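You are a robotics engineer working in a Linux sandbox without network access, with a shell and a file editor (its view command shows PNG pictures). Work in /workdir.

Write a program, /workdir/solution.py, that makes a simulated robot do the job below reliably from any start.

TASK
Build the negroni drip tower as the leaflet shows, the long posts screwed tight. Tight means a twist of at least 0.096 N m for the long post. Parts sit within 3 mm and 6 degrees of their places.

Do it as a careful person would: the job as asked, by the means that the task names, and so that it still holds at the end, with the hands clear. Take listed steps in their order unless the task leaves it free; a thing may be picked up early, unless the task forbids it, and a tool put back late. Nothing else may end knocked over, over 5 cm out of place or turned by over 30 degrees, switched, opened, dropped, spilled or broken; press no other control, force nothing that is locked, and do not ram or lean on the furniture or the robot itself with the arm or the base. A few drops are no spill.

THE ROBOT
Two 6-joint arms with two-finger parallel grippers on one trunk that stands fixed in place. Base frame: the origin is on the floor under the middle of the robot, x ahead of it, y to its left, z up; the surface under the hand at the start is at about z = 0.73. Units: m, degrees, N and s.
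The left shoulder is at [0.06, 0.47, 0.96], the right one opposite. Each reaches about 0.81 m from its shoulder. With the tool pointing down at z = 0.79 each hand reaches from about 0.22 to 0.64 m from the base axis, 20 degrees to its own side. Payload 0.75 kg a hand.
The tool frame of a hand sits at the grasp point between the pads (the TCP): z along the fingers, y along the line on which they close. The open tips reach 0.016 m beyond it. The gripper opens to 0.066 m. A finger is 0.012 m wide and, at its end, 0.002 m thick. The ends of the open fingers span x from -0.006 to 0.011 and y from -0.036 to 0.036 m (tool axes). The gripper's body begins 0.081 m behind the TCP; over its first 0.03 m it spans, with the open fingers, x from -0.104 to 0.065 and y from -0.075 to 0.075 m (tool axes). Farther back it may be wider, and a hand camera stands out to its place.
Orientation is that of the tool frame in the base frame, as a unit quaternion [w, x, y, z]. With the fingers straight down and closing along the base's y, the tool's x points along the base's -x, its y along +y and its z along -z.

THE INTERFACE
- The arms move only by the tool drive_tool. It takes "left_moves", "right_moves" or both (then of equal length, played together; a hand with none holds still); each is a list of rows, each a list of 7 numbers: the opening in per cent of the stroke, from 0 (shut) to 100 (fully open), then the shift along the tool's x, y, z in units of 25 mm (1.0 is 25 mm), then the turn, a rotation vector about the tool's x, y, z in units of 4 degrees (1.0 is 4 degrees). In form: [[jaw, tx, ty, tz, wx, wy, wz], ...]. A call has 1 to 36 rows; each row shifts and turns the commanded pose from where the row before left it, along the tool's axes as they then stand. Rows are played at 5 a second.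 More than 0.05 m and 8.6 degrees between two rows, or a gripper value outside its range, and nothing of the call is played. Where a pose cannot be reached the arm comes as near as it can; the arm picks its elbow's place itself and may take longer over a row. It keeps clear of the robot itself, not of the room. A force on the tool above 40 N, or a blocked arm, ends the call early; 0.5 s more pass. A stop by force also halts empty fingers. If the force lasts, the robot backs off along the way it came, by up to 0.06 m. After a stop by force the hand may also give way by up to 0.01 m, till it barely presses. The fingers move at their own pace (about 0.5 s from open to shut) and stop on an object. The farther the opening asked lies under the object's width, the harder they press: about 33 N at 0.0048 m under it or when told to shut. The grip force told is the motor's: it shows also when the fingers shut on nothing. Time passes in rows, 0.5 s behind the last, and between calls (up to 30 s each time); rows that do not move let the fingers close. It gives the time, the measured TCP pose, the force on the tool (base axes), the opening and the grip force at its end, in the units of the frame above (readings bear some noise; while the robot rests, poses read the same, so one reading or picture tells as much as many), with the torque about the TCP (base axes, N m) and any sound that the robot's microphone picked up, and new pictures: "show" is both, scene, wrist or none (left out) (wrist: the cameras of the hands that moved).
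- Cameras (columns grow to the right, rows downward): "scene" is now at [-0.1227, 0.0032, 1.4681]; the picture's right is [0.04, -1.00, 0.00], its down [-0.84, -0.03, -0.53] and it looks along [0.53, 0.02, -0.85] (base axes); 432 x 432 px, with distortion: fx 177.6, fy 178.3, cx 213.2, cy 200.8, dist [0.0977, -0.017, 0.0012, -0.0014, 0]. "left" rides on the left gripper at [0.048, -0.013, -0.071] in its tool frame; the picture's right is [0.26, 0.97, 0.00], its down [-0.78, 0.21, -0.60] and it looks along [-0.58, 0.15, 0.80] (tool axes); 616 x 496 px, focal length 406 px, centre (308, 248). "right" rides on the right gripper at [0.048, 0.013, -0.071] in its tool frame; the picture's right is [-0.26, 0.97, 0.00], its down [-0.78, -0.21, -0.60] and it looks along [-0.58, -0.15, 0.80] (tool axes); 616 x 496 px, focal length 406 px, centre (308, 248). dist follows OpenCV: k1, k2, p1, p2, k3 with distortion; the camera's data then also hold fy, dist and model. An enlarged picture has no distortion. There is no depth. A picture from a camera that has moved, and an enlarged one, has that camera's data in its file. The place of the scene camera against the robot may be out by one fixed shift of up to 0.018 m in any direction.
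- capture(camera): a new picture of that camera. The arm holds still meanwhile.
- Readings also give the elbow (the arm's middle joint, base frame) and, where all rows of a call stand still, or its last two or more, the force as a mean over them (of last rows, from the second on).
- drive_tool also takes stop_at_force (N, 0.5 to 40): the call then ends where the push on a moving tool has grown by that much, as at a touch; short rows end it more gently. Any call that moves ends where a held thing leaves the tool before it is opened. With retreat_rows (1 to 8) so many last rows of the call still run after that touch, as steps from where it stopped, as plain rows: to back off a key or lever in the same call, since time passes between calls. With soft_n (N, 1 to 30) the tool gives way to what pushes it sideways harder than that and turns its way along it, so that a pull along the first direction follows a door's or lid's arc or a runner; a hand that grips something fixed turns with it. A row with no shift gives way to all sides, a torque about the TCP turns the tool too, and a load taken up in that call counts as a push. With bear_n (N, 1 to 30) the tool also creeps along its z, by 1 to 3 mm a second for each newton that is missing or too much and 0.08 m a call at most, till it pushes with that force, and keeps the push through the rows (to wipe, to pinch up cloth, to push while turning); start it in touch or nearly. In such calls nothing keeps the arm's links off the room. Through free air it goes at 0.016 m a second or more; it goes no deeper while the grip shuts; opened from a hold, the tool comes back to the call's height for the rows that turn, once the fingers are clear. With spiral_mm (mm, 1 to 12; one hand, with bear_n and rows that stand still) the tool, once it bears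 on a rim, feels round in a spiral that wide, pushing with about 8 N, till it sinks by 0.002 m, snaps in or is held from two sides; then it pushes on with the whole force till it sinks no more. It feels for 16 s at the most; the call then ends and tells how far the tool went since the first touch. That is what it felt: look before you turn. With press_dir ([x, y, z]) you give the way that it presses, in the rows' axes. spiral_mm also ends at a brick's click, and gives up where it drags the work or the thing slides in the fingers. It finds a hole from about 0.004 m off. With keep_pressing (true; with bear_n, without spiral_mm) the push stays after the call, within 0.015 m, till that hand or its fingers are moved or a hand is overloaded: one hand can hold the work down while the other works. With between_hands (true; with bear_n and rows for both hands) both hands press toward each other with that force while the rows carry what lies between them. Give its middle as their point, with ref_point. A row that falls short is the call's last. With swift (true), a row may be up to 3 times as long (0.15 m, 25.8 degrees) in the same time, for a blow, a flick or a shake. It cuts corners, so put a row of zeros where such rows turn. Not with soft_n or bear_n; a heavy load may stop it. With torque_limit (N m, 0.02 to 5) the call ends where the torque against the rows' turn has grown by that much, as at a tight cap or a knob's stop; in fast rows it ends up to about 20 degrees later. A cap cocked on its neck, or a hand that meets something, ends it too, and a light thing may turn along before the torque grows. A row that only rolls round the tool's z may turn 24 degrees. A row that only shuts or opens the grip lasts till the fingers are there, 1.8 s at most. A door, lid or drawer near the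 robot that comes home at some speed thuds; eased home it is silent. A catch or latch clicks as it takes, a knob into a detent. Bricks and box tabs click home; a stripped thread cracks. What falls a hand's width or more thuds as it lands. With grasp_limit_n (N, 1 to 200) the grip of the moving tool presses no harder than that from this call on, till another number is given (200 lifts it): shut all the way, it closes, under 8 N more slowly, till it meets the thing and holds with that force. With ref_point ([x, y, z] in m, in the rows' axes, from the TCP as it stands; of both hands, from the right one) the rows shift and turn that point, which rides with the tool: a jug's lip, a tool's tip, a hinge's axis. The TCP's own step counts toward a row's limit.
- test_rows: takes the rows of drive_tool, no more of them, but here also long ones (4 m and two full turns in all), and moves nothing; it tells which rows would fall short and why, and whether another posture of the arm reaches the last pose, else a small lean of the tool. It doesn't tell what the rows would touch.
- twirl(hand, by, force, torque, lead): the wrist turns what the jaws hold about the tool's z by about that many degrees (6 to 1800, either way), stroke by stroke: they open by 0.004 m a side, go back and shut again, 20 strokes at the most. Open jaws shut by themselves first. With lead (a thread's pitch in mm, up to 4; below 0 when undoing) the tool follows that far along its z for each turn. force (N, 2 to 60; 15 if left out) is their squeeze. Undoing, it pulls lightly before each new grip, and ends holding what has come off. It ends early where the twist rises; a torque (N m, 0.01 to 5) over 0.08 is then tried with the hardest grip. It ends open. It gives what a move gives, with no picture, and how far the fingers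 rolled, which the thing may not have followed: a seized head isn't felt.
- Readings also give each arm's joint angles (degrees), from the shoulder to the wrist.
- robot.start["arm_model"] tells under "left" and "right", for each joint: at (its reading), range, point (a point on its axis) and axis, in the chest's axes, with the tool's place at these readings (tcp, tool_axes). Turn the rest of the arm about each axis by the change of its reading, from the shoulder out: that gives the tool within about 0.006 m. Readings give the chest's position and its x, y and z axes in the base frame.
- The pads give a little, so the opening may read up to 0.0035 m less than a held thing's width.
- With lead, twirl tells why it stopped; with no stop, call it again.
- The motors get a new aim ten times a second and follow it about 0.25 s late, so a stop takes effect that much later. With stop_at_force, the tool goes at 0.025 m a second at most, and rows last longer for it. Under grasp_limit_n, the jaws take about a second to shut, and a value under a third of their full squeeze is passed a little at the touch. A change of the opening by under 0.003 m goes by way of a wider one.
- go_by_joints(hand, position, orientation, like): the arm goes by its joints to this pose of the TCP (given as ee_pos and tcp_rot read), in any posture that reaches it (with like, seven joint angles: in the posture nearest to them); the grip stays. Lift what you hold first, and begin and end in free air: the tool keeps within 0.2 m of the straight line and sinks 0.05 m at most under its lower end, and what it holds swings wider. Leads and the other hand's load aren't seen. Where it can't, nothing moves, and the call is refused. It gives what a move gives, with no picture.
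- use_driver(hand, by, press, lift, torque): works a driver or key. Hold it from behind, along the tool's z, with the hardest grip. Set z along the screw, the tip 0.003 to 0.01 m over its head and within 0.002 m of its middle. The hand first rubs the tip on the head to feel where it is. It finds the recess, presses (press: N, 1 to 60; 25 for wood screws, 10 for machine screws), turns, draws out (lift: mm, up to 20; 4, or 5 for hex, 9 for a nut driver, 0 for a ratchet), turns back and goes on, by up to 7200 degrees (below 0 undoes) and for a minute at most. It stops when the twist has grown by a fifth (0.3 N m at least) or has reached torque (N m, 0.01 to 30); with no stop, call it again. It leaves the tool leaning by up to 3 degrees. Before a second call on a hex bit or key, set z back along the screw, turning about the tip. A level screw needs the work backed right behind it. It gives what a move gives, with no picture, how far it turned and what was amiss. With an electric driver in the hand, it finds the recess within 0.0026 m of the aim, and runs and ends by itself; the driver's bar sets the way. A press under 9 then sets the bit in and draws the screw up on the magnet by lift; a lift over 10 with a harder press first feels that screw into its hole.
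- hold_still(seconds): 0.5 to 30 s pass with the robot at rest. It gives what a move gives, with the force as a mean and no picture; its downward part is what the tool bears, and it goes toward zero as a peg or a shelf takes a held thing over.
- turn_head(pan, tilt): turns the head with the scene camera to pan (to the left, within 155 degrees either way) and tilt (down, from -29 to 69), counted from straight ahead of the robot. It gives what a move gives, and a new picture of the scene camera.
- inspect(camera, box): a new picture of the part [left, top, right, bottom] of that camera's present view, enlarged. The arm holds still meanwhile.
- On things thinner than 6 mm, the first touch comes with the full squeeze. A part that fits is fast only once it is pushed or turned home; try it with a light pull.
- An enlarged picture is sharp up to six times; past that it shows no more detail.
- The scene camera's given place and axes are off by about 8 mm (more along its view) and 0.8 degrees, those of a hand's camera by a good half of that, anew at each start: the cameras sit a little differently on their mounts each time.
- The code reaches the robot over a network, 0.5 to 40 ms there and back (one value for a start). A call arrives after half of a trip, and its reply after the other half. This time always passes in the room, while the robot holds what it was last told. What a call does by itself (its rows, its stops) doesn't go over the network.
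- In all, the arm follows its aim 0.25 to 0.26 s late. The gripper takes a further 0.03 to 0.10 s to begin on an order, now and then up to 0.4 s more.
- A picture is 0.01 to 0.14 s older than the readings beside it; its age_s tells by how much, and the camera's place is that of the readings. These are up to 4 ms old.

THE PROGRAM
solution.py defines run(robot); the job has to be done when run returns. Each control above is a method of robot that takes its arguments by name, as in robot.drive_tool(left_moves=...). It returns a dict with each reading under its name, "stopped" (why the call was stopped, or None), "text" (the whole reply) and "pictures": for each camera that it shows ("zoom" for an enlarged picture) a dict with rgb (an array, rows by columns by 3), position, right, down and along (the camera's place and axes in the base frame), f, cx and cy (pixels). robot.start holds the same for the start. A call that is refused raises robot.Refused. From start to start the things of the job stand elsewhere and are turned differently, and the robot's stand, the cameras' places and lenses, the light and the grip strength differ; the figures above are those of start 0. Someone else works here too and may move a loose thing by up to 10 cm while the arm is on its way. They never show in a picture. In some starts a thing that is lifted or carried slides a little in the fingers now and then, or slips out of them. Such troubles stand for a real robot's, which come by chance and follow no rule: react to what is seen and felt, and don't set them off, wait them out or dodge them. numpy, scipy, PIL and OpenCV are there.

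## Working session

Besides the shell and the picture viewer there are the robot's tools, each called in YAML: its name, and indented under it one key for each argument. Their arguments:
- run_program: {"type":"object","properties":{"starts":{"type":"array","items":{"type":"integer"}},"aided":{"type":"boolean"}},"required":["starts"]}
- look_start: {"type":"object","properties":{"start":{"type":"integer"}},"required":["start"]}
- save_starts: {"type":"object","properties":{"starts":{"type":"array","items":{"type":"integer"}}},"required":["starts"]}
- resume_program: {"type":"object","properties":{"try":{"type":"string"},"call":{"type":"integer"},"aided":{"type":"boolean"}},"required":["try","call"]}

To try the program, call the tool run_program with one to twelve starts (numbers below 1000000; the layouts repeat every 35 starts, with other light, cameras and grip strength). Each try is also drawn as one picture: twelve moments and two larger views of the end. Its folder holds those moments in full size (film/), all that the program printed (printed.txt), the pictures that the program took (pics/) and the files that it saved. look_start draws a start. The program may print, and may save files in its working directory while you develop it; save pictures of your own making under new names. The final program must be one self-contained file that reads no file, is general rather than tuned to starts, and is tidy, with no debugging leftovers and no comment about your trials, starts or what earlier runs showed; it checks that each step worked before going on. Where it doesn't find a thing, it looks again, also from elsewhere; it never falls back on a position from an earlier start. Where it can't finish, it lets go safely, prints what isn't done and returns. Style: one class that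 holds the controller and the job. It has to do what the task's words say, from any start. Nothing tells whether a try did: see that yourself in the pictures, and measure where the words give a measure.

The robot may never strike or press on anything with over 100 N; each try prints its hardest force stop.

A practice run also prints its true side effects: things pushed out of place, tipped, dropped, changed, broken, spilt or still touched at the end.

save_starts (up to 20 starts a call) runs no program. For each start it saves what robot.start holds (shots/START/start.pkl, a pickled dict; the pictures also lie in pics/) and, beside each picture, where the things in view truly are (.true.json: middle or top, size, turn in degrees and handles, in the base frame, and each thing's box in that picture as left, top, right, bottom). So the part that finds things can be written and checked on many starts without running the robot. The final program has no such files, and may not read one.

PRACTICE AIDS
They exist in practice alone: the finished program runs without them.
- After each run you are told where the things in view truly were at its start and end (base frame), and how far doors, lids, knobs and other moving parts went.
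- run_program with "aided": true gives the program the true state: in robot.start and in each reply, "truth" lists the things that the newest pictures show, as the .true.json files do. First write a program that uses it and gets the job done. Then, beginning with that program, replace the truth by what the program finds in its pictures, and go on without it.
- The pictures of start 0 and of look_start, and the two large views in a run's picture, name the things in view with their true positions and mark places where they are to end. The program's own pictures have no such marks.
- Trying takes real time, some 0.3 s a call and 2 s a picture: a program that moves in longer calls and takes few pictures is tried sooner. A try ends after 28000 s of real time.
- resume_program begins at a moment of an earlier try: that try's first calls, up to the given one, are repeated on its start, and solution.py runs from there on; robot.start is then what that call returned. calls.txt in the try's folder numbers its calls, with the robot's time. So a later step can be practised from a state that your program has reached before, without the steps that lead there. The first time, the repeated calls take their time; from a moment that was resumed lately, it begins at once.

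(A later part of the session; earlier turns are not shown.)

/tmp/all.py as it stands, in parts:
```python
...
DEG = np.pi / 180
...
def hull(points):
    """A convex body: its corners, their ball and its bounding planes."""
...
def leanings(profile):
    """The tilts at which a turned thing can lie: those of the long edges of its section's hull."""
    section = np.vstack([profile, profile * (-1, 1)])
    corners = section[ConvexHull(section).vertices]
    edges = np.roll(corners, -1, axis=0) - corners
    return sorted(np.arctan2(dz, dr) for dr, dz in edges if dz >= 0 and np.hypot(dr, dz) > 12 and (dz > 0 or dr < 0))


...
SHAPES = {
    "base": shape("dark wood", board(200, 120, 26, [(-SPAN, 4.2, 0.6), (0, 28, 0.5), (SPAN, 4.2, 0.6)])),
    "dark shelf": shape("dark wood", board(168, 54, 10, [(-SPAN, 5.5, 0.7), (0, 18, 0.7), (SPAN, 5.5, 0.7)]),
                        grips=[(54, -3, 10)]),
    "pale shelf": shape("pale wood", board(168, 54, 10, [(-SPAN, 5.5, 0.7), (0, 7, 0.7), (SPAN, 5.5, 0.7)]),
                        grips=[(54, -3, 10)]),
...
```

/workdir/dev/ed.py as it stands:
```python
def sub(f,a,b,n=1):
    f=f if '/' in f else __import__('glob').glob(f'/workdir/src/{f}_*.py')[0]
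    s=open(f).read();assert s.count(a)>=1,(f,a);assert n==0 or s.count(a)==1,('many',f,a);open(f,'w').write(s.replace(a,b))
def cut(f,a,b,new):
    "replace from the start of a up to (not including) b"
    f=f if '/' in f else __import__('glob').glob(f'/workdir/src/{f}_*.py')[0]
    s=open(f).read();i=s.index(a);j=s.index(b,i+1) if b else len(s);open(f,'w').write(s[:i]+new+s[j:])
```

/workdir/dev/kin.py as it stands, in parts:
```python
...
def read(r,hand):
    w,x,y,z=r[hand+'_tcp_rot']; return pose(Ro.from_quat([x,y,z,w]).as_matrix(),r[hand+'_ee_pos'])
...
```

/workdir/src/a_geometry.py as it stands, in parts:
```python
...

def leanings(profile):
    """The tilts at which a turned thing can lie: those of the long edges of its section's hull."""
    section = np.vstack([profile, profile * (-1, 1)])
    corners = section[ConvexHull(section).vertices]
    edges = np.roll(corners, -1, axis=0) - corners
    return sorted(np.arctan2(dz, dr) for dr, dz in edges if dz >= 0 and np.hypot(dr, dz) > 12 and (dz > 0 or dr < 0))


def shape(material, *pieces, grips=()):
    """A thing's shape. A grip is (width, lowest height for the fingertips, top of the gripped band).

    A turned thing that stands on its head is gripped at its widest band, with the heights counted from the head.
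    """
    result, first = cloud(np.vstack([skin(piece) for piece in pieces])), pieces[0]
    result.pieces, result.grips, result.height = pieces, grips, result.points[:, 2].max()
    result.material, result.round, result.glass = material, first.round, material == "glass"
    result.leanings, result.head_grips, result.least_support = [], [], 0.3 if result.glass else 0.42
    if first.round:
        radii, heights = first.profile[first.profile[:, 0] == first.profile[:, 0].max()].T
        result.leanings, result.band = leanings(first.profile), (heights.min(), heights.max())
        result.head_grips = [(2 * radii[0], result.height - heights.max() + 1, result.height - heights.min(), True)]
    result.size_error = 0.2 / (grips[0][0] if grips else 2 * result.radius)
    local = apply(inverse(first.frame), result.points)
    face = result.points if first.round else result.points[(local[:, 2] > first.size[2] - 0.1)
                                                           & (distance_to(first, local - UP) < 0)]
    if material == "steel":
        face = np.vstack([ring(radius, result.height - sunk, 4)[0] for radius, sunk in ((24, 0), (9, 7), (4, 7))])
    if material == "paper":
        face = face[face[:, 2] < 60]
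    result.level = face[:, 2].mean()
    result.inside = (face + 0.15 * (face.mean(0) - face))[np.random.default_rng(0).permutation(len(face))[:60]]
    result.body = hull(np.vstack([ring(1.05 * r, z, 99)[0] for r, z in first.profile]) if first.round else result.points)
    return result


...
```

```bash
cd /workdir && cat src/c_motion.py; cat dev/hooks.py; cat dev/lib.py; cat dev/x1.py
```

```text
    # ------------------------------------------------------------ moving the arms

    def joints_at(self, hand, tool):
        """The joint readings at which the tool truly has this pose."""
        arm = self.arms[hand]
        plain = inverse(self.stand_error(hand)) @ tool @ inverse(nudge(self.mean[arm.jitter]))
        return joints_for(hand, plain) - self.mean[arm.offsets]

    def lag(self, hand, q):
        arm = self.arms[hand]
        return (joint_lag(q) + arm.bias)[arm.way, range(6)]

    def lose_command(self, hand):
        """After the robot has moved a hand by itself, its command is only roughly known."""
        arm = self.arms[hand]
        arm.exact, arm.command = False, links(hand, arm.q - self.lag(hand, arm.q))[-1]

    def renew_command(self, hand):
        """Makes the command known exactly again, without much of a move."""
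        arm = self.arms[hand]
        command = links(hand, arm.q - self.lag(hand, arm.q))[-1]
        self.take(self.robot.go_by_joints(
            hand=hand, position=list(command[:3, 3] / 1000), like=list(np.insert(arm.q / DEG, 2, 0)),
            orientation=list(np.roll(Rotation.from_matrix(command[:3, :3]).as_quat(), 1))))
        arm.exact, arm.command = True, command

    def drive(self, hand, commands, **options):
        """Plays commanded poses as rows. Gives the hand camera's view where one was asked for."""
        arm, views = self.arms[hand], {}
        for first in range(0, len(commands), 36):
            rows = []
            for command in commands[first:first + 36]:
                step = inverse(arm.command) @ command
                rotation = Rotation.from_matrix(step[:3, :3]).as_rotvec()
                rows.append([100 * arm.jaw / OPEN, *step[:3, 3] / 25, *rotation / (4 * DEG)])
                arm.command = command
            reply = self.robot.drive_tool(**{hand + "_moves": np.array(rows).tolist()}, **options)
            views = self.take(reply)
            if reply["stopped"] or "out of reach" in reply["text"]:
                self.lose_command(hand)
            if reply["stopped"] and "torque grew" not in reply["stopped"]:
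                raise Failure(f"the {hand} arm was stopped: {reply['stopped']}")
        return views.get(hand)

    def follow(self, hand, path, free=True):
        """Takes the joints through these readings, one a row, leading each joint by its friction."""
        arm = self.arms[hand]
        start, turned_at, commands = arm.q, arm.q.copy(), []
        for k, q in enumerate(path):
            ahead = path[min(k + 2, len(path) - 1)] - turned_at
            arm.way = np.where(np.abs(ahead) > 0.07 * DEG, ahead > 0, arm.way)
            turned_at = np.where(arm.way, np.maximum(turned_at, q), np.minimum(turned_at, q))
            command = links(hand, q - self.lag(hand, q))[-1]
            last = commands[-1] if commands else arm.command
            count = int(max(norm(command[:3, 3] - last[:3, 3]) / 48, norm(rotation_between(last, command)) / 0.145)) + 1
            commands += [between(last, command, (n + 1) / count) for n in range(count)]
        self.fade(arm.jitter, JITTER, np.exp(-norm(path[-1] - start) / 0.4))
        self.drive(hand, commands + commands[-1:])
        if free:
            error = arm.q - path[-1]
            sliding = (np.abs(arm.q - start) > 0.15 * DEG) | (error * (2 * arm.way - 1) > 0)
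            arm.bias[arm.way, range(6)] += np.where(sliding, 0.6, 0.4) * np.clip(error, -0.6 * DEG, 0.6 * DEG)
            arm.bias = np.clip(arm.bias, -0.8 * DEG, 0.8 * DEG)

    def line(self, hand, start, end, pace):
        """Joint readings along a straight line between two true poses, a pace apart."""
        count = int(max(norm(end[:3, 3] - start[:3, 3]) / pace, norm(rotation_between(start, end)) / (0.006 * pace))) + 1
        return [self.joints_at(hand, between(start, end, (k + 1) / count)) for k in range(count)]

    def slide(self, hand, tool, pace=10.0, free=True):
        """Moves the tool in a straight line to a true pose."""
        path = self.line(hand, self.where(hand), tool, pace)
        if min(joint_room(q) for q in path) < -7 * DEG:
            raise Failure(f"the {hand} arm cannot reach")
        self.follow(hand, path, free)

    def settle(self, hand, tool, point=(0, 0, 0), tolerance=0.6, tries=4):
        """Corrects the pose till a point that rides with the tool is in its place."""
        for _ in range(tries):
            now = self.where(hand)
            error = (apply(tool, point) - apply(now, point)) * (1, 1, 0.5)
            if norm(error) < tolerance and norm(rotation_between(now, tool)) < 0.8 * DEG:
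                return
            self.follow(hand, [self.joints_at(hand, tool)])

    def set_jaw(self, hand, opening):
        arm = self.arms[hand]
        arm.jaw = min(opening, OPEN)
        self.drive(hand, [arm.command] * 3)

    def hand_view(self, hand):
        return self.drive(hand, [self.arms[hand].command], show="wrist")

    # ------------------------------------------------------------ keeping clear

    def surroundings(self, hand, but=(), parked=False):
        """Point clouds of all that this arm could hit."""
        clouds = [cloud(apply(self.where(name), self.things[name].shape.points)) for name in self.known(but)
                  if self.things[name].parent != hand]
        clouds += [cloud(stroke((PLATE_FRONT, y, PLATE_TOP), (PLATE_FRONT, y + 200, PLATE_TOP), 6)[0])
                   for y in range(-600, 600, 200)]
        for body, frame in self.bodies(OTHER[hand], PARKED if parked else None):
            corners, parts = apply(frame, body.points), np.linspace(0, 1, 9)[:, None]
            clouds.append(cloud(np.vstack([a + parts * (b - a) for a, b in itertools.combinations(corners, 2)])))
        return surround(clouds)

    def gaps(self, hand, q, jaw, around, load=(), ease=3.0):
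        """Distances from the arm's bodies and its load to the table and to things near. Fingers may come closer."""
        bodies = self.bodies(hand, q, jaw)
        bodies += [(body, bodies[2][1] @ frame) for body, frame in load]
        result = []
        for k, (body, frame) in enumerate(bodies):
            x, _, z = apply(frame, body.points).T
            over_table = np.minimum(z - TABLE, np.maximum(z - PLATE_TOP, x - PLATE_FRONT)).min()
            result += [gap + ease * (k < 2) for gap in (over_table, *body_gaps(body, frame, around))]
        return np.array(result)

    def grasp_of(self, name):
        """The pose of a held thing in its hand."""
        thing = self.things[name]
        return thing.frame @ nudge(self.mean[thing.index])

    def load(self, hand):
        """The body that a hand holds, if any, with its pose in the hand."""
        name = self.arms[hand].held
        return [(self.things[name].shape.body, self.grasp_of(name))] if name else []

    def route(self, hand, goal, margin):
        """Joint readings to pass through, on straight joint moves, to get to the goal clear of everything."""
        arm, around, load = self.arms[hand], self.surroundings(hand), self.load(hand)
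        jaw = arm.gap if arm.held else max(arm.gap, arm.jaw)
        ends = [(links(hand, q)[-1][:3, 3], self.gaps(hand, q, jaw, around, load).min()) for q in (arm.q, goal)]

        def clear(a, b):
            count = int(np.abs(b - a) @ LEVERS / 14) + 1
            for k in self.random.permutation(count):
                q = a + (b - a) * (k + 1) / count
                position = links(hand, q)[-1][:3, 3]
                needed = min(margin, *(gap - 1.5 + 0.25 * max(norm(position - end) - 30, 0) for end, gap in ends))
                if position[0] < 130 or self.gaps(hand, q, jaw, around, load).min() < needed:
                    return False
            return True

        def shortened(path):
            far = next(k for k in range(len(path) - 1, 0, -1) if k == 1 or clear(path[0], path[k]))
            return [path[far]] + (shortened(path[far:]) if far < len(path) - 1 else [])

        def ways_out(q):
            tool, paths = self.locate_tool(hand, q)[0], [[q]]
            for frame in (shift(z=35) @ tool, shift(z=90) @ tool, tool @ shift(z=-BACK)):
                via = self.joints_at(hand, frame)
                paths += [[q, via]] * bool(joint_room(via) > 0 and np.abs(via - q).max() < 1 and clear(q, via))
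            for path, height in itertools.product(paths[:], np.array([7, 15, 26]) * DEG):
                via = np.clip(path[-1] + height * np.array([0, -1.3, 0.6, 0, 0.5, 0]), JOINT_LOW, JOINT_HIGH)
                paths += [path + [via]] * clear(path[-1], via)
            return paths

        if clear(arm.q, goal):
            return [goal]
        trees = ways_out(arm.q), ways_out(goal)
        pairs = [(np.abs(np.diff(first + last[::-1], axis=0)).sum(0) @ LEVERS, first, last)
                 for first, last in itertools.product(*trees)]
        for _, first, last in sorted(pairs, key=lambda pair: pair[0]):
            if clear(first[-1], last[-1]):
                return shortened(first + last[::-1])
        for attempt in range(900):
            own, other = trees[attempt % 2], trees[1 - attempt % 2]
            branch = own[self.random.integers(len(own))]
            step = self.random.normal((0, -10, 8, 0, 2, 0), (12, 10, 14, 8, 10, 15)) * DEG
            via = branch[-1] + self.random.uniform(0.2, 1.2) * (step + self.random.uniform(0, 0.4) * (other[0][0] - branch[-1]))
            via = np.clip(via, JOINT_LOW, JOINT_HIGH)
            if clear(branch[-1], via):
                own.append(branch + [via])
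                nearest = min(other, key=lambda path: np.abs(path[-1] - via) @ LEVERS)
                if clear(via, nearest[-1]):
                    path = own[-1] + nearest[::-1]
                    return shortened(path[::-1] if attempt % 2 else path)
        raise Failure(f"no free way for the {hand} arm")

    def travel(self, hand, goal, margin=22.0):
        """Moves the arm through free air to these joint readings."""
        arm, path = self.arms[hand], []
        if not arm.exact:
            self.renew_command(hand)
        start = arm.q
        for via in self.route(hand, goal, margin):
            count = int(max(np.abs(via - start) @ LEVERS / 38, np.abs(via - start).max() / (5.5 * DEG))) + 2
            parts = np.linspace(0, 1, count + 1)[1:]
            path += [start + (via - start) * (part - np.sin(2 * np.pi * part) / 18) for part in parts] + [via]
            start = via
        self.follow(hand, path)

    def park(self, hand):
        if np.abs(self.arms[hand].q - PARKED).max() > 4 * DEG:
            self.travel(hand, PARKED)


# ======== dev hooks
import pickle,time,traceback,os
cv2.setNumThreads(1);MOST_TROUBLES=7
np.set_printoptions(precision=2,suppress=True,linewidth=220)
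KIND={'tower base':'base','copper funnel':'funnel','infusion chamber':'chamber','peel basket':'basket','drip spreader':'spreader','drip valve':'valve','reservoir lid':'lid'}
LOG=open('log.txt','w')
def say(*a):
    print(*a,file=LOG,flush=True)
class Spy:
    def __init__(s,r):
        s.r=r;s.start=r.start;s.Refused=r.Refused;s.n=0;s.last=r.start;s.truth=[];s.note(r.start);s.pics=0
    def note(s,rep):
        for t in rep.get('truth') or ():
            t=dict(t,kind=KIND.get(t['name'],t['name']),c=1e3*np.array(t['centre']),n=s.n)
            twin=t['kind'] in('finial','long post','short post')
            old=[o for o in s.truth if o['kind']==t['kind']]
            if twin and len(old)==2: old=[min(old,key=lambda o:(o['n']==s.n,norm(o['c']-t['c'])>3,o['n'],norm(o['c']-t['c'])))]
            elif twin: old=[o for o in old if norm(o['c']-t['c'])<3]
            s.truth=[o for o in s.truth if not any(o is x for x in old)]+[t]
    def __getattr__(s,k):
        f=getattr(s.r,k)
        def g(**kw):
            rep=f(**kw);s.n+=1;s.last=rep;s.pics+=bool(rep.get('pictures'))
            extra=[l for l in rep['text'].split('\n') if not l.startswith(('left_','right_','chest','head','time_s'))]
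            if rep.get('stopped') or any(w in ' '.join(extra) for w in('sound','heard','short','thud','crack')): say('  CALL',s.n,k,'|',rep.get('stopped'),'|',' | '.join(extra)[:400])
            s.note(rep)
            return rep
        return g
def draw(b,view,names,gamma=.7,zoom=1):
    im=cv2.resize((255*(view.rgb/255.)**gamma).astype(np.uint8),None,fx=zoom,fy=zoom,interpolation=cv2.INTER_CUBIC)
    for n in names:
        o=b.outline(view,n)
        if len(o.points)==0: continue
        for u,bd in zip(b.trace(view,o).pixels,o.looks): cv2.circle(im,tuple(((u+.5)*zoom*16-8).astype(int)),11,[(0,255,255),(255,0,255),(255,255,0)][bd],-1,cv2.LINE_AA,4)
    return im
def calstr(b):
    return '\n'.join(f"{h} off {b.mean[a.offsets]/DEG} stand {b.mean[a.stand[:2]]/DEG} {b.mean[a.stand[3:]]} mount {b.mean[a.mount[:3]]/DEG} {b.mean[a.mount[3:]]}" for h,a in b.arms.items())+f"\nscene {b.mean[b.scene.mount[:3]]/DEG} {b.mean[b.scene.mount[3:]]}"
def ps(T): return f"[{T[0,3]:.1f} {T[1,3]:.1f} {T[2,3]:.1f} y{yaw_of(T)/DEG:.0f} t{tilt_of(T)/DEG:.1f}]"
def middle(b,n):
    f=b.things[n].shape;return apply(b.where(n),f.centre*(0,0,1) if f.round else f.centre)
def versus(b,n):
    c=middle(b,n);ts=[t for t in b.robot.truth if t['kind']==b.things[n].kind]
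    if not ts: return f'{n} {ps(b.where(n))}'
    t=min(ts,key=lambda t:norm(t['c']-c));y=f" dyaw{wrap(yaw_of(b.where(n))-t['yaw']*DEG,np.pi)/DEG:.1f}" if n=='valve' or not b.things[n].shape.round else ''
    return f"{n} {np.round(c).astype(int)} err{np.round(c-t['c']).astype(int)} t{tilt_of(b.where(n))/DEG:.0f}/{t['tilt']}{y}"+(' (old)' if t['n']<b.robot.n-1 else '')+(' LOST' if b.things[n].lost else '')
def snapshot(b,tag):
    os.makedirs('st',exist_ok=True)
    d={k:v for k,v in b.__dict__.items() if k not in('robot','things')}
    d['things']={n:Record(**{k:v for k,v in t.__dict__.items() if k!='shape'}) for n,t in b.things.items()}
    pickle.dump(d,open(f'st/{b.robot.n:04d}_{tag}.pkl','wb'))
def reload(b,path):
    import glob;path=glob.glob('/workdir/runs/'+path)[0];b.robot.n=int(os.path.basename(path)[:4])
    d=pickle.load(open(path,'rb'));b.__dict__.update(d)
    for t in b.things.values(): t.shape=SHAPES[t.kind]
class Dev(TowerBuilder):
    def observe(s,view,names,*a,**k):
        old={n:s.where(n) for n in names}
        r=super().observe(view,names,*a,**k);seen=[n for n in r if r[n] is not None]
        if seen:
            say('  see',s.robot.n,view.camera,' '.join(f"{n.replace(' ','')[:10]}:{r[n]:.2f}/{norm(s.where(n)[:3,3]-old[n][:3,3]):.1f}" for n in seen))
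        return r
    def follow(s,hand,path,free=True):
        super().follow(hand,path,free);a=s.arms[hand];T=links(hand,path[-1])[-1]
        say('  go',s.robot.n,hand[0],len(path),'q',np.round(path[-1]/DEG).astype(int),'err',a.read[:3,3]-T[:3,3],'%.2f'%(norm(rotation_between(a.read,T))/DEG),'F',a.force,'gap %.1f'%a.gap)
    def keep(s,view,tag=''):
        os.makedirs('vw',exist_ok=True);m,c,t=s.saved()
        pickle.dump((Record(camera=view.camera,png=cv2.imencode('.jpg',view.rgb[...,::-1],[1,97,cv2.IMWRITE_JPEG_SAMPLING_FACTOR,0x111111])[1],jpg=True,f=view.f,centre=view.centre),m,c.astype(np.float32),{n:Record(**{k:v for k,v in x.__dict__.items() if k!='shape'}) for n,x in t.items()},s.arms,Record(mount=s.scene.mount,given=s.scene.given),s.table_rays),open(f'vw/{s.robot.n:04d}{tag}.pkl','wb'))
    def drive(s,hand,commands,**k):
        if getattr(Dev,'pending',None): s.keep_after()
        return super().drive(hand,commands,**k)
    def keep_after(s):
        n,Dev.pending=Dev.pending,None;m,c,t=s.saved()
        pickle.dump((m,{n:Record(**{k:v for k,v in x.__dict__.items() if k!='shape'}) for n,x in t.items()}),open(f'vw/after{n:04d}.pkl','wb'))
    def hand_view(s,hand):
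        v=super().hand_view(hand);s.keep(v);Dev.pending=s.robot.n;return v
    def scene_view(s,point):
        if getattr(Dev,'pending',None): s.keep_after()
        x,y,z=apply(inverse(s.locate_camera("scene")[0]),point);v=s.view_of("scene",s.enlarge((x/z,y/z)));s.keep(v);Dev.pending=s.robot.n;return v
    def panorama(s):
        v=super().panorama();s.keep(v,'_pano');Dev.pending=s.robot.n;return v
    def roll(s,hand,angle,pace,**k):
        r=super().roll(hand,angle,pace,**k);say(('  roll' if 0<angle<1 else '  go roll')+' %.0f twist %.3f sq %.0f gap %.1f'%(angle/DEG,r,s.arms[hand].squeeze,s.arms[hand].gap));return r
def traced(name,snap=False):
    f=getattr(TowerBuilder,name)
    def g(s,*a,**k):
        if snap: snapshot(s,name)
        t=time.process_time();args=[x for x in a if isinstance(x,(str,int,float))];ind='' if snap else '  '
        if snap: say(f'{name}{args} call {s.robot.n} t={s.robot.last.get("time_s")} cpu={t:.0f}')
        try: r=f(s,*a,**k)
        except (Failure,s.robot.Refused) as e:
            if not getattr(e,'told',0): say(f'!! call {s.robot.n} {name}{args}',type(e).__name__,e,[x.name for x in traceback.extract_tb(e.__traceback__) if x.name!='g']);e.told=1
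            raise
        if name=='pick': say('  held',a[1].hand,'tilt',round(180-tilt_of(a[1].grasp)/DEG),'gap %.1f cost %.0f'%(s.arms[a[1].hand].gap,a[1].cost))
        elif name=='examine': say('  ex',s.robot.n,versus(s,a[0]))
        elif name=='check_seat': say('  seat',s.robot.n,versus(s,a[0]))
        elif name=='drag': say('  dragged',versus(s,'base'),'site',ps(s.site))
        elif name=='choose_site': say('  site',ps(s.where('base')),ps(s.site))
        elif name=='find_label': say('  label',s.label_side,versus(s,'base'));say(calstr(s))
        elif name=='misfit':
            if .7<r<5: say('  misfit',a[0],'%.2f'%r,ps(inverse(s.where('base')@shift(SEATS[a[0]][0],0,SEATS[a[0]][1]))@s.where(a[0])))
        elif name=='check_grip':
            if r: say('  slid',s.robot.n,a[1],ps(inverse(s.grasp_of(a[1]))))
        elif name=='twist_post':
            if r: say('  twist %.3f'%r,ps(s.where('base')))
        elif name=='lower': say('  lower',s.robot.n,a[0],'%.1f'%r)
        elif name=='find_all': say('  find_all',s.robot.n,'missing',s.missing())
        return r
    setattr(Dev,name,g)
for _n in 'survey work withdraw relocate push drag install screw_in put_down scan'.split(): traced(_n,True)
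for _n in 'check_grip lower pick examine check_seat choose_site find_label misfit find_all'.split(): traced(_n)

def photo(b,tag,point,half=36):
    p=b.robot.capture(camera='scene')['pictures']['scene'];v=b.view_of('scene',p);u=project(v,b.locate_camera('scene')[0],np.array(point,float))
    u=np.clip(u,half,431-half).astype(int);z=b.robot.inspect(camera='scene',box=[int(x) for x in (*(u-half),*(u+half))])['pictures']['zoom']
    cv2.imwrite(f'{tag}.png',z['rgb'][...,::-1]);return b.view_of('scene',z)
def finish(b,t0):
    snapshot(b,'end');say(calstr(b));say('END calls',b.robot.n,'pics',b.robot.pics,'cpu %.0f'%time.process_time(),'wall %.0f'%(time.time()-t0),'undone',b.undone(),'MB',__import__('resource').getrusage(0).ru_maxrss//1024)
    photo(b,'tower',b.where('base')[:3,3]+(0,0,150),62)
    B=[t for t in b.robot.truth if t['kind']=='base']
    if B:
        F=shift(*B[0]['c']-(0,0,13))@turn(2,B[0]['yaw']*DEG);out=[]
        for t in b.robot.truth:
            ns=[n for n in SEATS if b.things[n].kind==t['kind']]
            if ns:
                e=min((apply(inverse(F),t['c'])-(SEATS[n][0],0,SCREWED_HOME*(t['kind']=='long post') or SEATS[n][1])-b.things[n].shape.centre*(0,0,1) for n in ns),key=norm)
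                y=wrap((t['yaw']-B[0]['yaw']-90*(t['kind']=='valve'))*DEG,np.pi)/DEG if t['kind'] in('valve',*SHELVES) else 0
                if norm(e)>1.6 or t['tilt']>1 or abs(y)>1.5: out.append(f"{t['kind']}{np.round(e).astype(int)} t{t['tilt']} y{y:.0f}"+'(old)'*(t['n']<b.robot.n-2))
        say('OFF',out)
import glob,pickle,sys,time,json
for _f in sorted(glob.glob('/workdir/src/[a-z]_*.py')): pass
exec(compile(''.join(open(f).read() for f in sorted(glob.glob('/workdir/src/[a-y]_*.py'))),'/tmp/all.py','exec'))
open('/tmp/all.py','w').write(''.join(open(f).read() for f in sorted(glob.glob('/workdir/src/[a-y]_*.py'))))
from plot import grid,plot
np.set_printoptions(precision=2,suppress=True,linewidth=220)
KIND={'tower base':'base','copper funnel':'funnel','infusion chamber':'chamber','peel basket':'basket','drip spreader':'spreader','drip valve':'valve','reservoir lid':'lid'}
def truthposes(truth):
    out={};n={}
    for t in truth:
        k=KIND.get(t['name'],t['name'])
        if k not in SHAPES: continue
        name=k
        if k in('long post','short post','finial'): n[k]=n.get(k,0)+1;name=f'{k} {n[k]}'
        T=shift(t['centre'][0]*1e3,t['centre'][1]*1e3,t['foot_top_z'][0]*1e3)@turn(2,t['yaw']*DEG)
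        if k=='valve': T=T@turn(2,-np.pi/2)@shift(-5.5)
        out[name]=T
    return out
def draw(b,view,names,gamma=.7,zoom=1):
    im=cv2.resize((255*(view.rgb/255.)**gamma).astype(np.uint8),None,fx=zoom,fy=zoom,interpolation=cv2.INTER_CUBIC)
    for n in names:
        o=b.outline(view,n)
        if len(o.points)==0: continue
        for u,bd in zip(b.trace(view,o).pixels,o.looks): cv2.circle(im,tuple(((u+.5)*zoom*16-8).astype(int)),13,[(0,255,255),(255,0,255),(255,255,0)][bd],-1,cv2.LINE_AA,4)
    return im
def calstr(b):
    return '\n'.join(f"{h} off {b.mean[a.offsets]/DEG} stand {b.mean[a.stand[:2]]/DEG} {b.mean[a.stand[3:]]} mount {b.mean[a.mount[:3]]/DEG} {b.mean[a.mount[3:]]}" for h,a in b.arms.items())+f"\nscene {b.mean[b.scene.mount[:3]]/DEG} {b.mean[b.scene.mount[3:]]}"
# x1.py RUN:call:name ... : redo an examine view as a stray -> /tmp/b.png
exec(open('/workdir/dev/vl.py').read())
from plot import grid
ims=[];old=TowerBuilder.evidence
def ev(s,v,o,*a):
    r=old(s,v,o,*a)
    if not a: print('   ev t%.0f %.0f/%d'%(tilt_of(s.where(o.name))/DEG,r,len(o.points)),end='')
    return r
TowerBuilder.evidence=ev
for a in sys.argv[1:]:
    run,k,n=a.split(':');n=n.replace('_',' ');b,v=vload(f"{run}/vw/{int(k):04d}*.pkl");T=b.where(n);th=b.things[n]
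    th.hints=th.hints or [T];th.lost=True;b.observe(v,b.boards(),least=.6);b.sort_colours(v);t=time.process_time();print(a,end='');b.find(v,[n],near=T)
    print('  ->',th.lost,ps(b.where(n)),'%.0fs'%(time.process_time()-t),flush=True)
    im=crop(b,v,draw(b,v,[n],zoom=1 if 'post' in n else 1.5),n,150,1 if 'post' in n else 1.5);cv2.putText(im,a[4:],(5,14),0,.45,(255,255,0),1);ims.append(im)
grid(ims,6)
```

```bash
cd /workdir && for k in 56 59 61; do echo == $k; grep -n "^!!\|^END\|^OFF\|misfit\|  ex \|find_all" runs/041_start$k/log.txt | tail -42 | cut -c1-190; done
```

```text
== 56
1147:  ex 895 pale shelf [670 305 763] err[227 177  28] t2/0 dyaw9.8 LOST
1152:  find_all 897 missing []
1165:  ex 905 pale shelf [673 316 764] err[230 188  29] t3/0 dyaw10.1 LOST
1169:  find_all 907 missing []
1182:  ex 915 pale shelf [676 277 764] err[233 149  29] t3/0 dyaw9.6 LOST
1191:  find_all 927 missing []
1204:  ex 936 pale shelf [680 265 758] err[237 137  23] t4/0 dyaw11.2
1205:  find_all 936 missing []
1217:!! call 942 pick['pale shelf'] Failure the pale shelf is not where it was ['pick', 'grip', 'grip', 'miss']
1229:  find_all 959 missing []
1236:  ex 964 pale shelf [675 268 766] err[232 140  31] t2/0 dyaw11.0
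1237:  find_all 964 missing []
1247:!! call 966 pick['pale shelf'] Failure the pale shelf is not where it was ['pick', 'look_before', 'miss']
1258:  find_all 982 missing []
1271:  ex 990 pale shelf [669 309 764] err[226 181  29] t3/0 dyaw10.3 LOST
1273:  find_all 990 missing []
1276:  ex 992 pale shelf [683 254 757] err[240 126  22] t0/0 dyaw-90.0 LOST
1281:  find_all 994 missing []
1294:  ex 1002 pale shelf [681 261 754] err[238 133  19] t6/0 dyaw10.3 LOST
1298:  find_all 1004 missing []
1311:  ex 1012 pale shelf [670 306 765] err[227 178  30] t2/0 dyaw10.9 LOST
1320:  find_all 1025 missing []
1333:  ex 1033 pale shelf [671 306 764] err[228 178  29] t2/0 dyaw9.3 LOST
1335:  find_all 1033 missing []
1348:  ex 1041 pale shelf [675 268 765] err[232 140  30] t2/0 dyaw10.6
1362:!! call 1049 pick['pale shelf'] Failure the pale shelf is not where it was ['pick', 'grip', 'grip', 'miss']
1373:  find_all 1065 missing []
1386:  ex 1073 pale shelf [669 309 763] err[226 181  28] t3/0 dyaw9.3
1387:  find_all 1073 missing []
1397:!! call 1075 pick['pale shelf'] Failure the pale shelf is not where it was ['pick', 'look_before', 'miss']
1408:  find_all 1091 missing []
1421:  ex 1099 pale shelf [668 309 763] err[225 181  28] t3/0 dyaw9.0 LOST
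1423:  find_all 1099 missing []
1436:  ex 1107 pale shelf [675 316 754] err[232 188  19] t10/0 dyaw9.9
1448:!! call 1113 pick['pale shelf'] Failure the pale shelf is not where it was ['pick', 'grip', 'grip', 'miss']
1459:  find_all 1130 missing ['pale shelf']
1460:  find_all 1130 missing ['pale shelf']
1465:  find_all 1132 missing []
1469:  ex 1134 pale shelf [695 265 765] err[252 137  30] t2/0 dyaw4.5
1478:!! call 1136 pick['pale shelf'] Failure the pale shelf is not where it was ['pick', 'look_before', 'miss']
1484:END calls 1141 pics 478 cpu 872 wall 3247 undone ['pale shelf', 'finial 1', 'finial 2', 'valve', 'reservoir', 'lid'] MB 409
1485:OFF ['finial[ -60 -248 -234] t0 y0', 'finial[ 400 -143 -234] t0 y0', 'pale shelf[ 116 -133 -224] t0 y1', 'valve[-104 -135 -216] t0 y-50', 'reservoir[-238 -189 -244] t0 y0', 'lid[-380  -
== 59
2218:  find_all 1847 missing ['spreader']
2219:  find_all 1847 missing ['spreader']
2222:  find_all 1849 missing ['spreader']
2226:  find_all 1853 missing ['spreader']
2230:  find_all 1857 missing ['spreader']
2232:  find_all 1859 missing ['spreader']
2236:  find_all 1863 missing ['spreader']
2240:  find_all 1867 missing ['spreader']
2242:  find_all 1869 missing ['spreader']
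2245:  find_all 1871 missing ['spreader']
2255:  find_all 1883 missing ['spreader']
2256:  find_all 1883 missing ['spreader']
2260:  find_all 1885 missing ['spreader']
2265:  find_all 1889 missing []
2268:  ex 1891 spreader [321 -38 744] err[-19   1 -10] t162/90 LOST
2272:  find_all 1895 missing ['spreader']
2274:  find_all 1897 missing ['spreader']
2278:  find_all 1901 missing ['spreader']
2282:  find_all 1905 missing ['spreader']
2284:  find_all 1907 missing ['spreader']
2287:  find_all 1909 missing ['spreader']
2290:  find_all 1911 missing ['spreader']
2294:  find_all 1915 missing ['spreader']
2298:  find_all 1918 missing ['spreader']
2301:  find_all 1920 missing ['spreader']
2303:  find_all 1922 missing ['spreader']
2305:  find_all 1925 missing ['spreader']
2308:  find_all 1927 missing ['spreader']
2311:  find_all 1929 missing ['spreader']
2315:  find_all 1932 missing ['spreader']
2319:  find_all 1935 missing ['spreader']
2323:  find_all 1938 missing ['spreader']
2327:  find_all 1941 missing ['spreader']
2331:  find_all 1944 missing ['spreader']
2334:  find_all 1946 missing ['spreader']
2337:  find_all 1948 missing ['spreader']
2340:  find_all 1950 missing ['spreader']
2343:  find_all 1952 missing ['spreader']
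2346:  find_all 1954 missing ['spreader']
2347:!! call 1954 survey[] Failure not found: spreader ['survey']
2353:END calls 1958 pics 942 cpu 776 wall 4103 undone ['spreader', 'short post 1', 'short post 2', 'pale shelf', 'finial 1', 'finial 2', 'valve', 'reservoir', 'lid'] MB 464
2354:OFF ['short post[-219 -223 -126] t0 y0', 'finial[-145 -413 -234] t0 y0', 'short post[-186 -173 -126] t0 y0', 'finial[ -15  173 -234] t0 y0', 'pale shelf[ -80 -226 -210] t0 y80', 'chambe
== 61
841:  find_all 683 missing ['basket']
845:  find_all 686 missing ['basket']
848:  find_all 689 missing ['basket']
852:  find_all 692 missing ['basket']
855:  find_all 695 missing ['basket']
859:  find_all 698 missing ['basket']
862:  find_all 701 missing ['basket']
864:  find_all 703 missing ['basket']
866:  find_all 705 missing ['basket']
867:!! call 705 survey[] Failure not found: basket ['survey']
881:  find_all 720 missing ['basket']
882:  find_all 720 missing ['basket']
886:  find_all 722 missing ['basket']
890:  find_all 725 missing ['basket']
902:  find_all 737 missing ['basket']
903:  find_all 737 missing ['basket']
907:  find_all 739 missing ['basket']
911:  find_all 742 missing ['basket']
914:  find_all 744 missing ['basket']
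918:  find_all 747 missing ['basket']
921:  find_all 749 missing ['basket']
925:  find_all 752 missing ['basket']
928:  find_all 754 missing ['basket']
931:  find_all 756 missing ['basket']
943:  find_all 768 missing ['basket']
944:  find_all 768 missing ['basket']
948:  find_all 770 missing ['basket']
952:  find_all 773 missing ['basket']
955:  find_all 775 missing ['basket']
959:  find_all 778 missing ['basket']
962:  find_all 780 missing ['basket']
966:  find_all 783 missing ['basket']
970:  find_all 786 missing ['basket']
974:  find_all 789 missing ['basket']
979:  find_all 791 missing []
986:  ex 799 basket [416  72 781] err[ 61 274  29] t162/81 LOST
991:  find_all 802 missing []
1004:  ex 810 basket [ 653 -178  759] err[298  24   7] t143/81 LOST
1024:    self.find_all(view)
1029:  File "solution.py", line 1751, in find_all
1061:END calls 812 pics 330 cpu 565 wall 2393 undone ['basket', 'spreader', 'short post 1', 'short post 2', 'pale shelf', 'finial 1', 'finial 2', 'valve', 'reservoir', 'lid'] MB 445
1062:OFF ['short post[ 135  151 -126] t0 y0', 'finial[ 211  -38 -234] t0 y0', 'short post[ 144   92 -126] t0 y0', 'finial[  61  444 -234] t0 y0', 'pale shelf[  64  195 -210] t0 y89', 'basket
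```

```bash
cd /workdir && cp -r src /tmp/src_v10 && cat > /tmp/e.py <<'EOF'
exec(open('/workdir/dev/ed.py').read())
sub('a','''def leanings(profile):
    """The tilts at which a turned thing can lie: those of the long edges of its section's hull."""''','''def leanings(profile, shortest):
    """The tilts at which a turned thing can lie: those of the edges of its section's hull."""''')
sub('a','''    return sorted(np.arctan2(dz, dr) for dr, dz in edges if dz >= 0 and np.hypot(dr, dz) > 12 and (dz > 0 or dr < 0))''',
'''    return sorted(np.arctan2(dz, dr) for dr, dz in edges if dz >= 0 and np.hypot(dr, dz) > shortest and (dz > 0 or dr < 0))''')
sub('a','''leanings(first.profile), (heights''','''leanings(first.profile, 12), (heights''')
EOF
python3 /tmp/e.py && OMP_NUM_THREADS=1 python3 - <<'EOF'
exec(open('/workdir/dev/vl.py').read())
for k,f in SHAPES.items():
    if f.round: print(k,np.round(np.array(f.leanings)/DEG),np.round(np.array(leanings(f.pieces[0].profile,4.5))/DEG),f.band)
EOF
grep -n "DROP\|spreader" runs/041_start59/log.txt | grep "DROP\|  ex \|^!!" | cut -c1-150 | head -30;  grep -n "DROP\|basket" runs/041_start61/log.txt | grep "DROP\|  ex \|^!!\|^scan" | cut -c1-150 | head -30; ls runs/041_start61/vw | sed -n '/^06[0-9][0-9]/p' | tr '\n' ' '
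```

```text
long post [ 62.  90. 103.] [ 62.  90. 103. 180.] (np.float64(12.0), np.float64(124.0))
short post [ 90. 105.] [ 90. 105. 180.] (np.float64(0.0), np.float64(76.0))
finial [90.] [ 90. 117. 180.] (np.float64(0.0), np.float64(19.5))
funnel [ 65.  90. 180.] [ 65.  90. 180.] (np.float64(16.0), np.float64(31.5))
basket [ 82. 180.] [ 82.  90. 180.] (np.float64(27.0), np.float64(36.5))
spreader [180.] [ 37.  90. 180.] (np.float64(6.0), np.float64(14.0))
valve [ 60.  90. 180.] [ 60.  90. 180.] (np.float64(20.0), np.float64(42.3))
lid [147.] [ 55.  90. 147. 180.] (np.float64(6.0), np.float64(11.0))
flask [ 90. 124. 180.] [ 90. 111. 124. 180.] (np.float64(0.0), np.float64(40.0))
chamber [ 73.  90. 180.] [ 73.  90. 180.] (np.float64(21.0), np.float64(57.0))
reservoir [ 55.  90. 180.] [ 55.  90. 180.] (np.float64(24.0), np.float64(61.0))
100:  ex 68 spreader [301 -50 738] err[-17   2   1] t0/0
518:!! DROP chamber [418.8 -68.3 768.0 y3 t0.1]
633:!! DROP spreader [303.8 -11.1 952.6 y-4 t1.9]
676:  ex 552 spreader [315  44 920] err[-25  83 166] t177/90
708:  ex 575 spreader [472 570 738] err[132 609 -16] t180/90 LOST
939:  ex 768 spreader [466 564 738] err[126 603 -16] t180/90 LOST
1517:  ex 1244 spreader [389  23 892] err[ 49  62 138] t162/90 LOST
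1725:  ex 1418 spreader [334 -14 754] err[-6 25  0] t119/90 LOST
2116:  ex 1754 spreader [415  11 770] err[75 50 16] t162/90 LOST
2268:  ex 1891 spreader [321 -38 744] err[-19   1 -10] t162/90 LOST
100:  ex 68 basket [ 379 -190  749] err[-5  0  1] t0/0
275:!! DROP long post 2 [409.0 122.2 800.0 y-103 t0.4]
534:!! DROP basket [378.2 -174.3 766.9 y-2 t0.5]
626:  ex 505 basket [367 200 768] err[ 12 402  16] t162/81 LOST
637:  ex 513 basket [444 180 755] err[ 89 382   3] t162/81 LOST
986:  ex 799 basket [416  72 781] err[ 61 274  29] t162/81 LOST
1004:  ex 810 basket [ 653 -178  759] err[298  24   7] t143/81 LOST
0601.pkl 0603.pkl 0606.pkl 0608.pkl 0611.pkl 0615.pkl 0619.pkl 0631_pano.pkl 0633.pkl 0636.pkl 0638.pkl 0641.pkl 0643.pkl 0646.pkl 0650.pkl 0655.pkl 0657.pkl 0660.pkl 0662.pkl 0664.pkl 0668.pkl 0671.pkl 0674.pkl 0678.pkl 0680.pkl 0683.pkl 0686.pkl 0689.pkl 0692.pkl 0695.pkl 0698.pkl 
```

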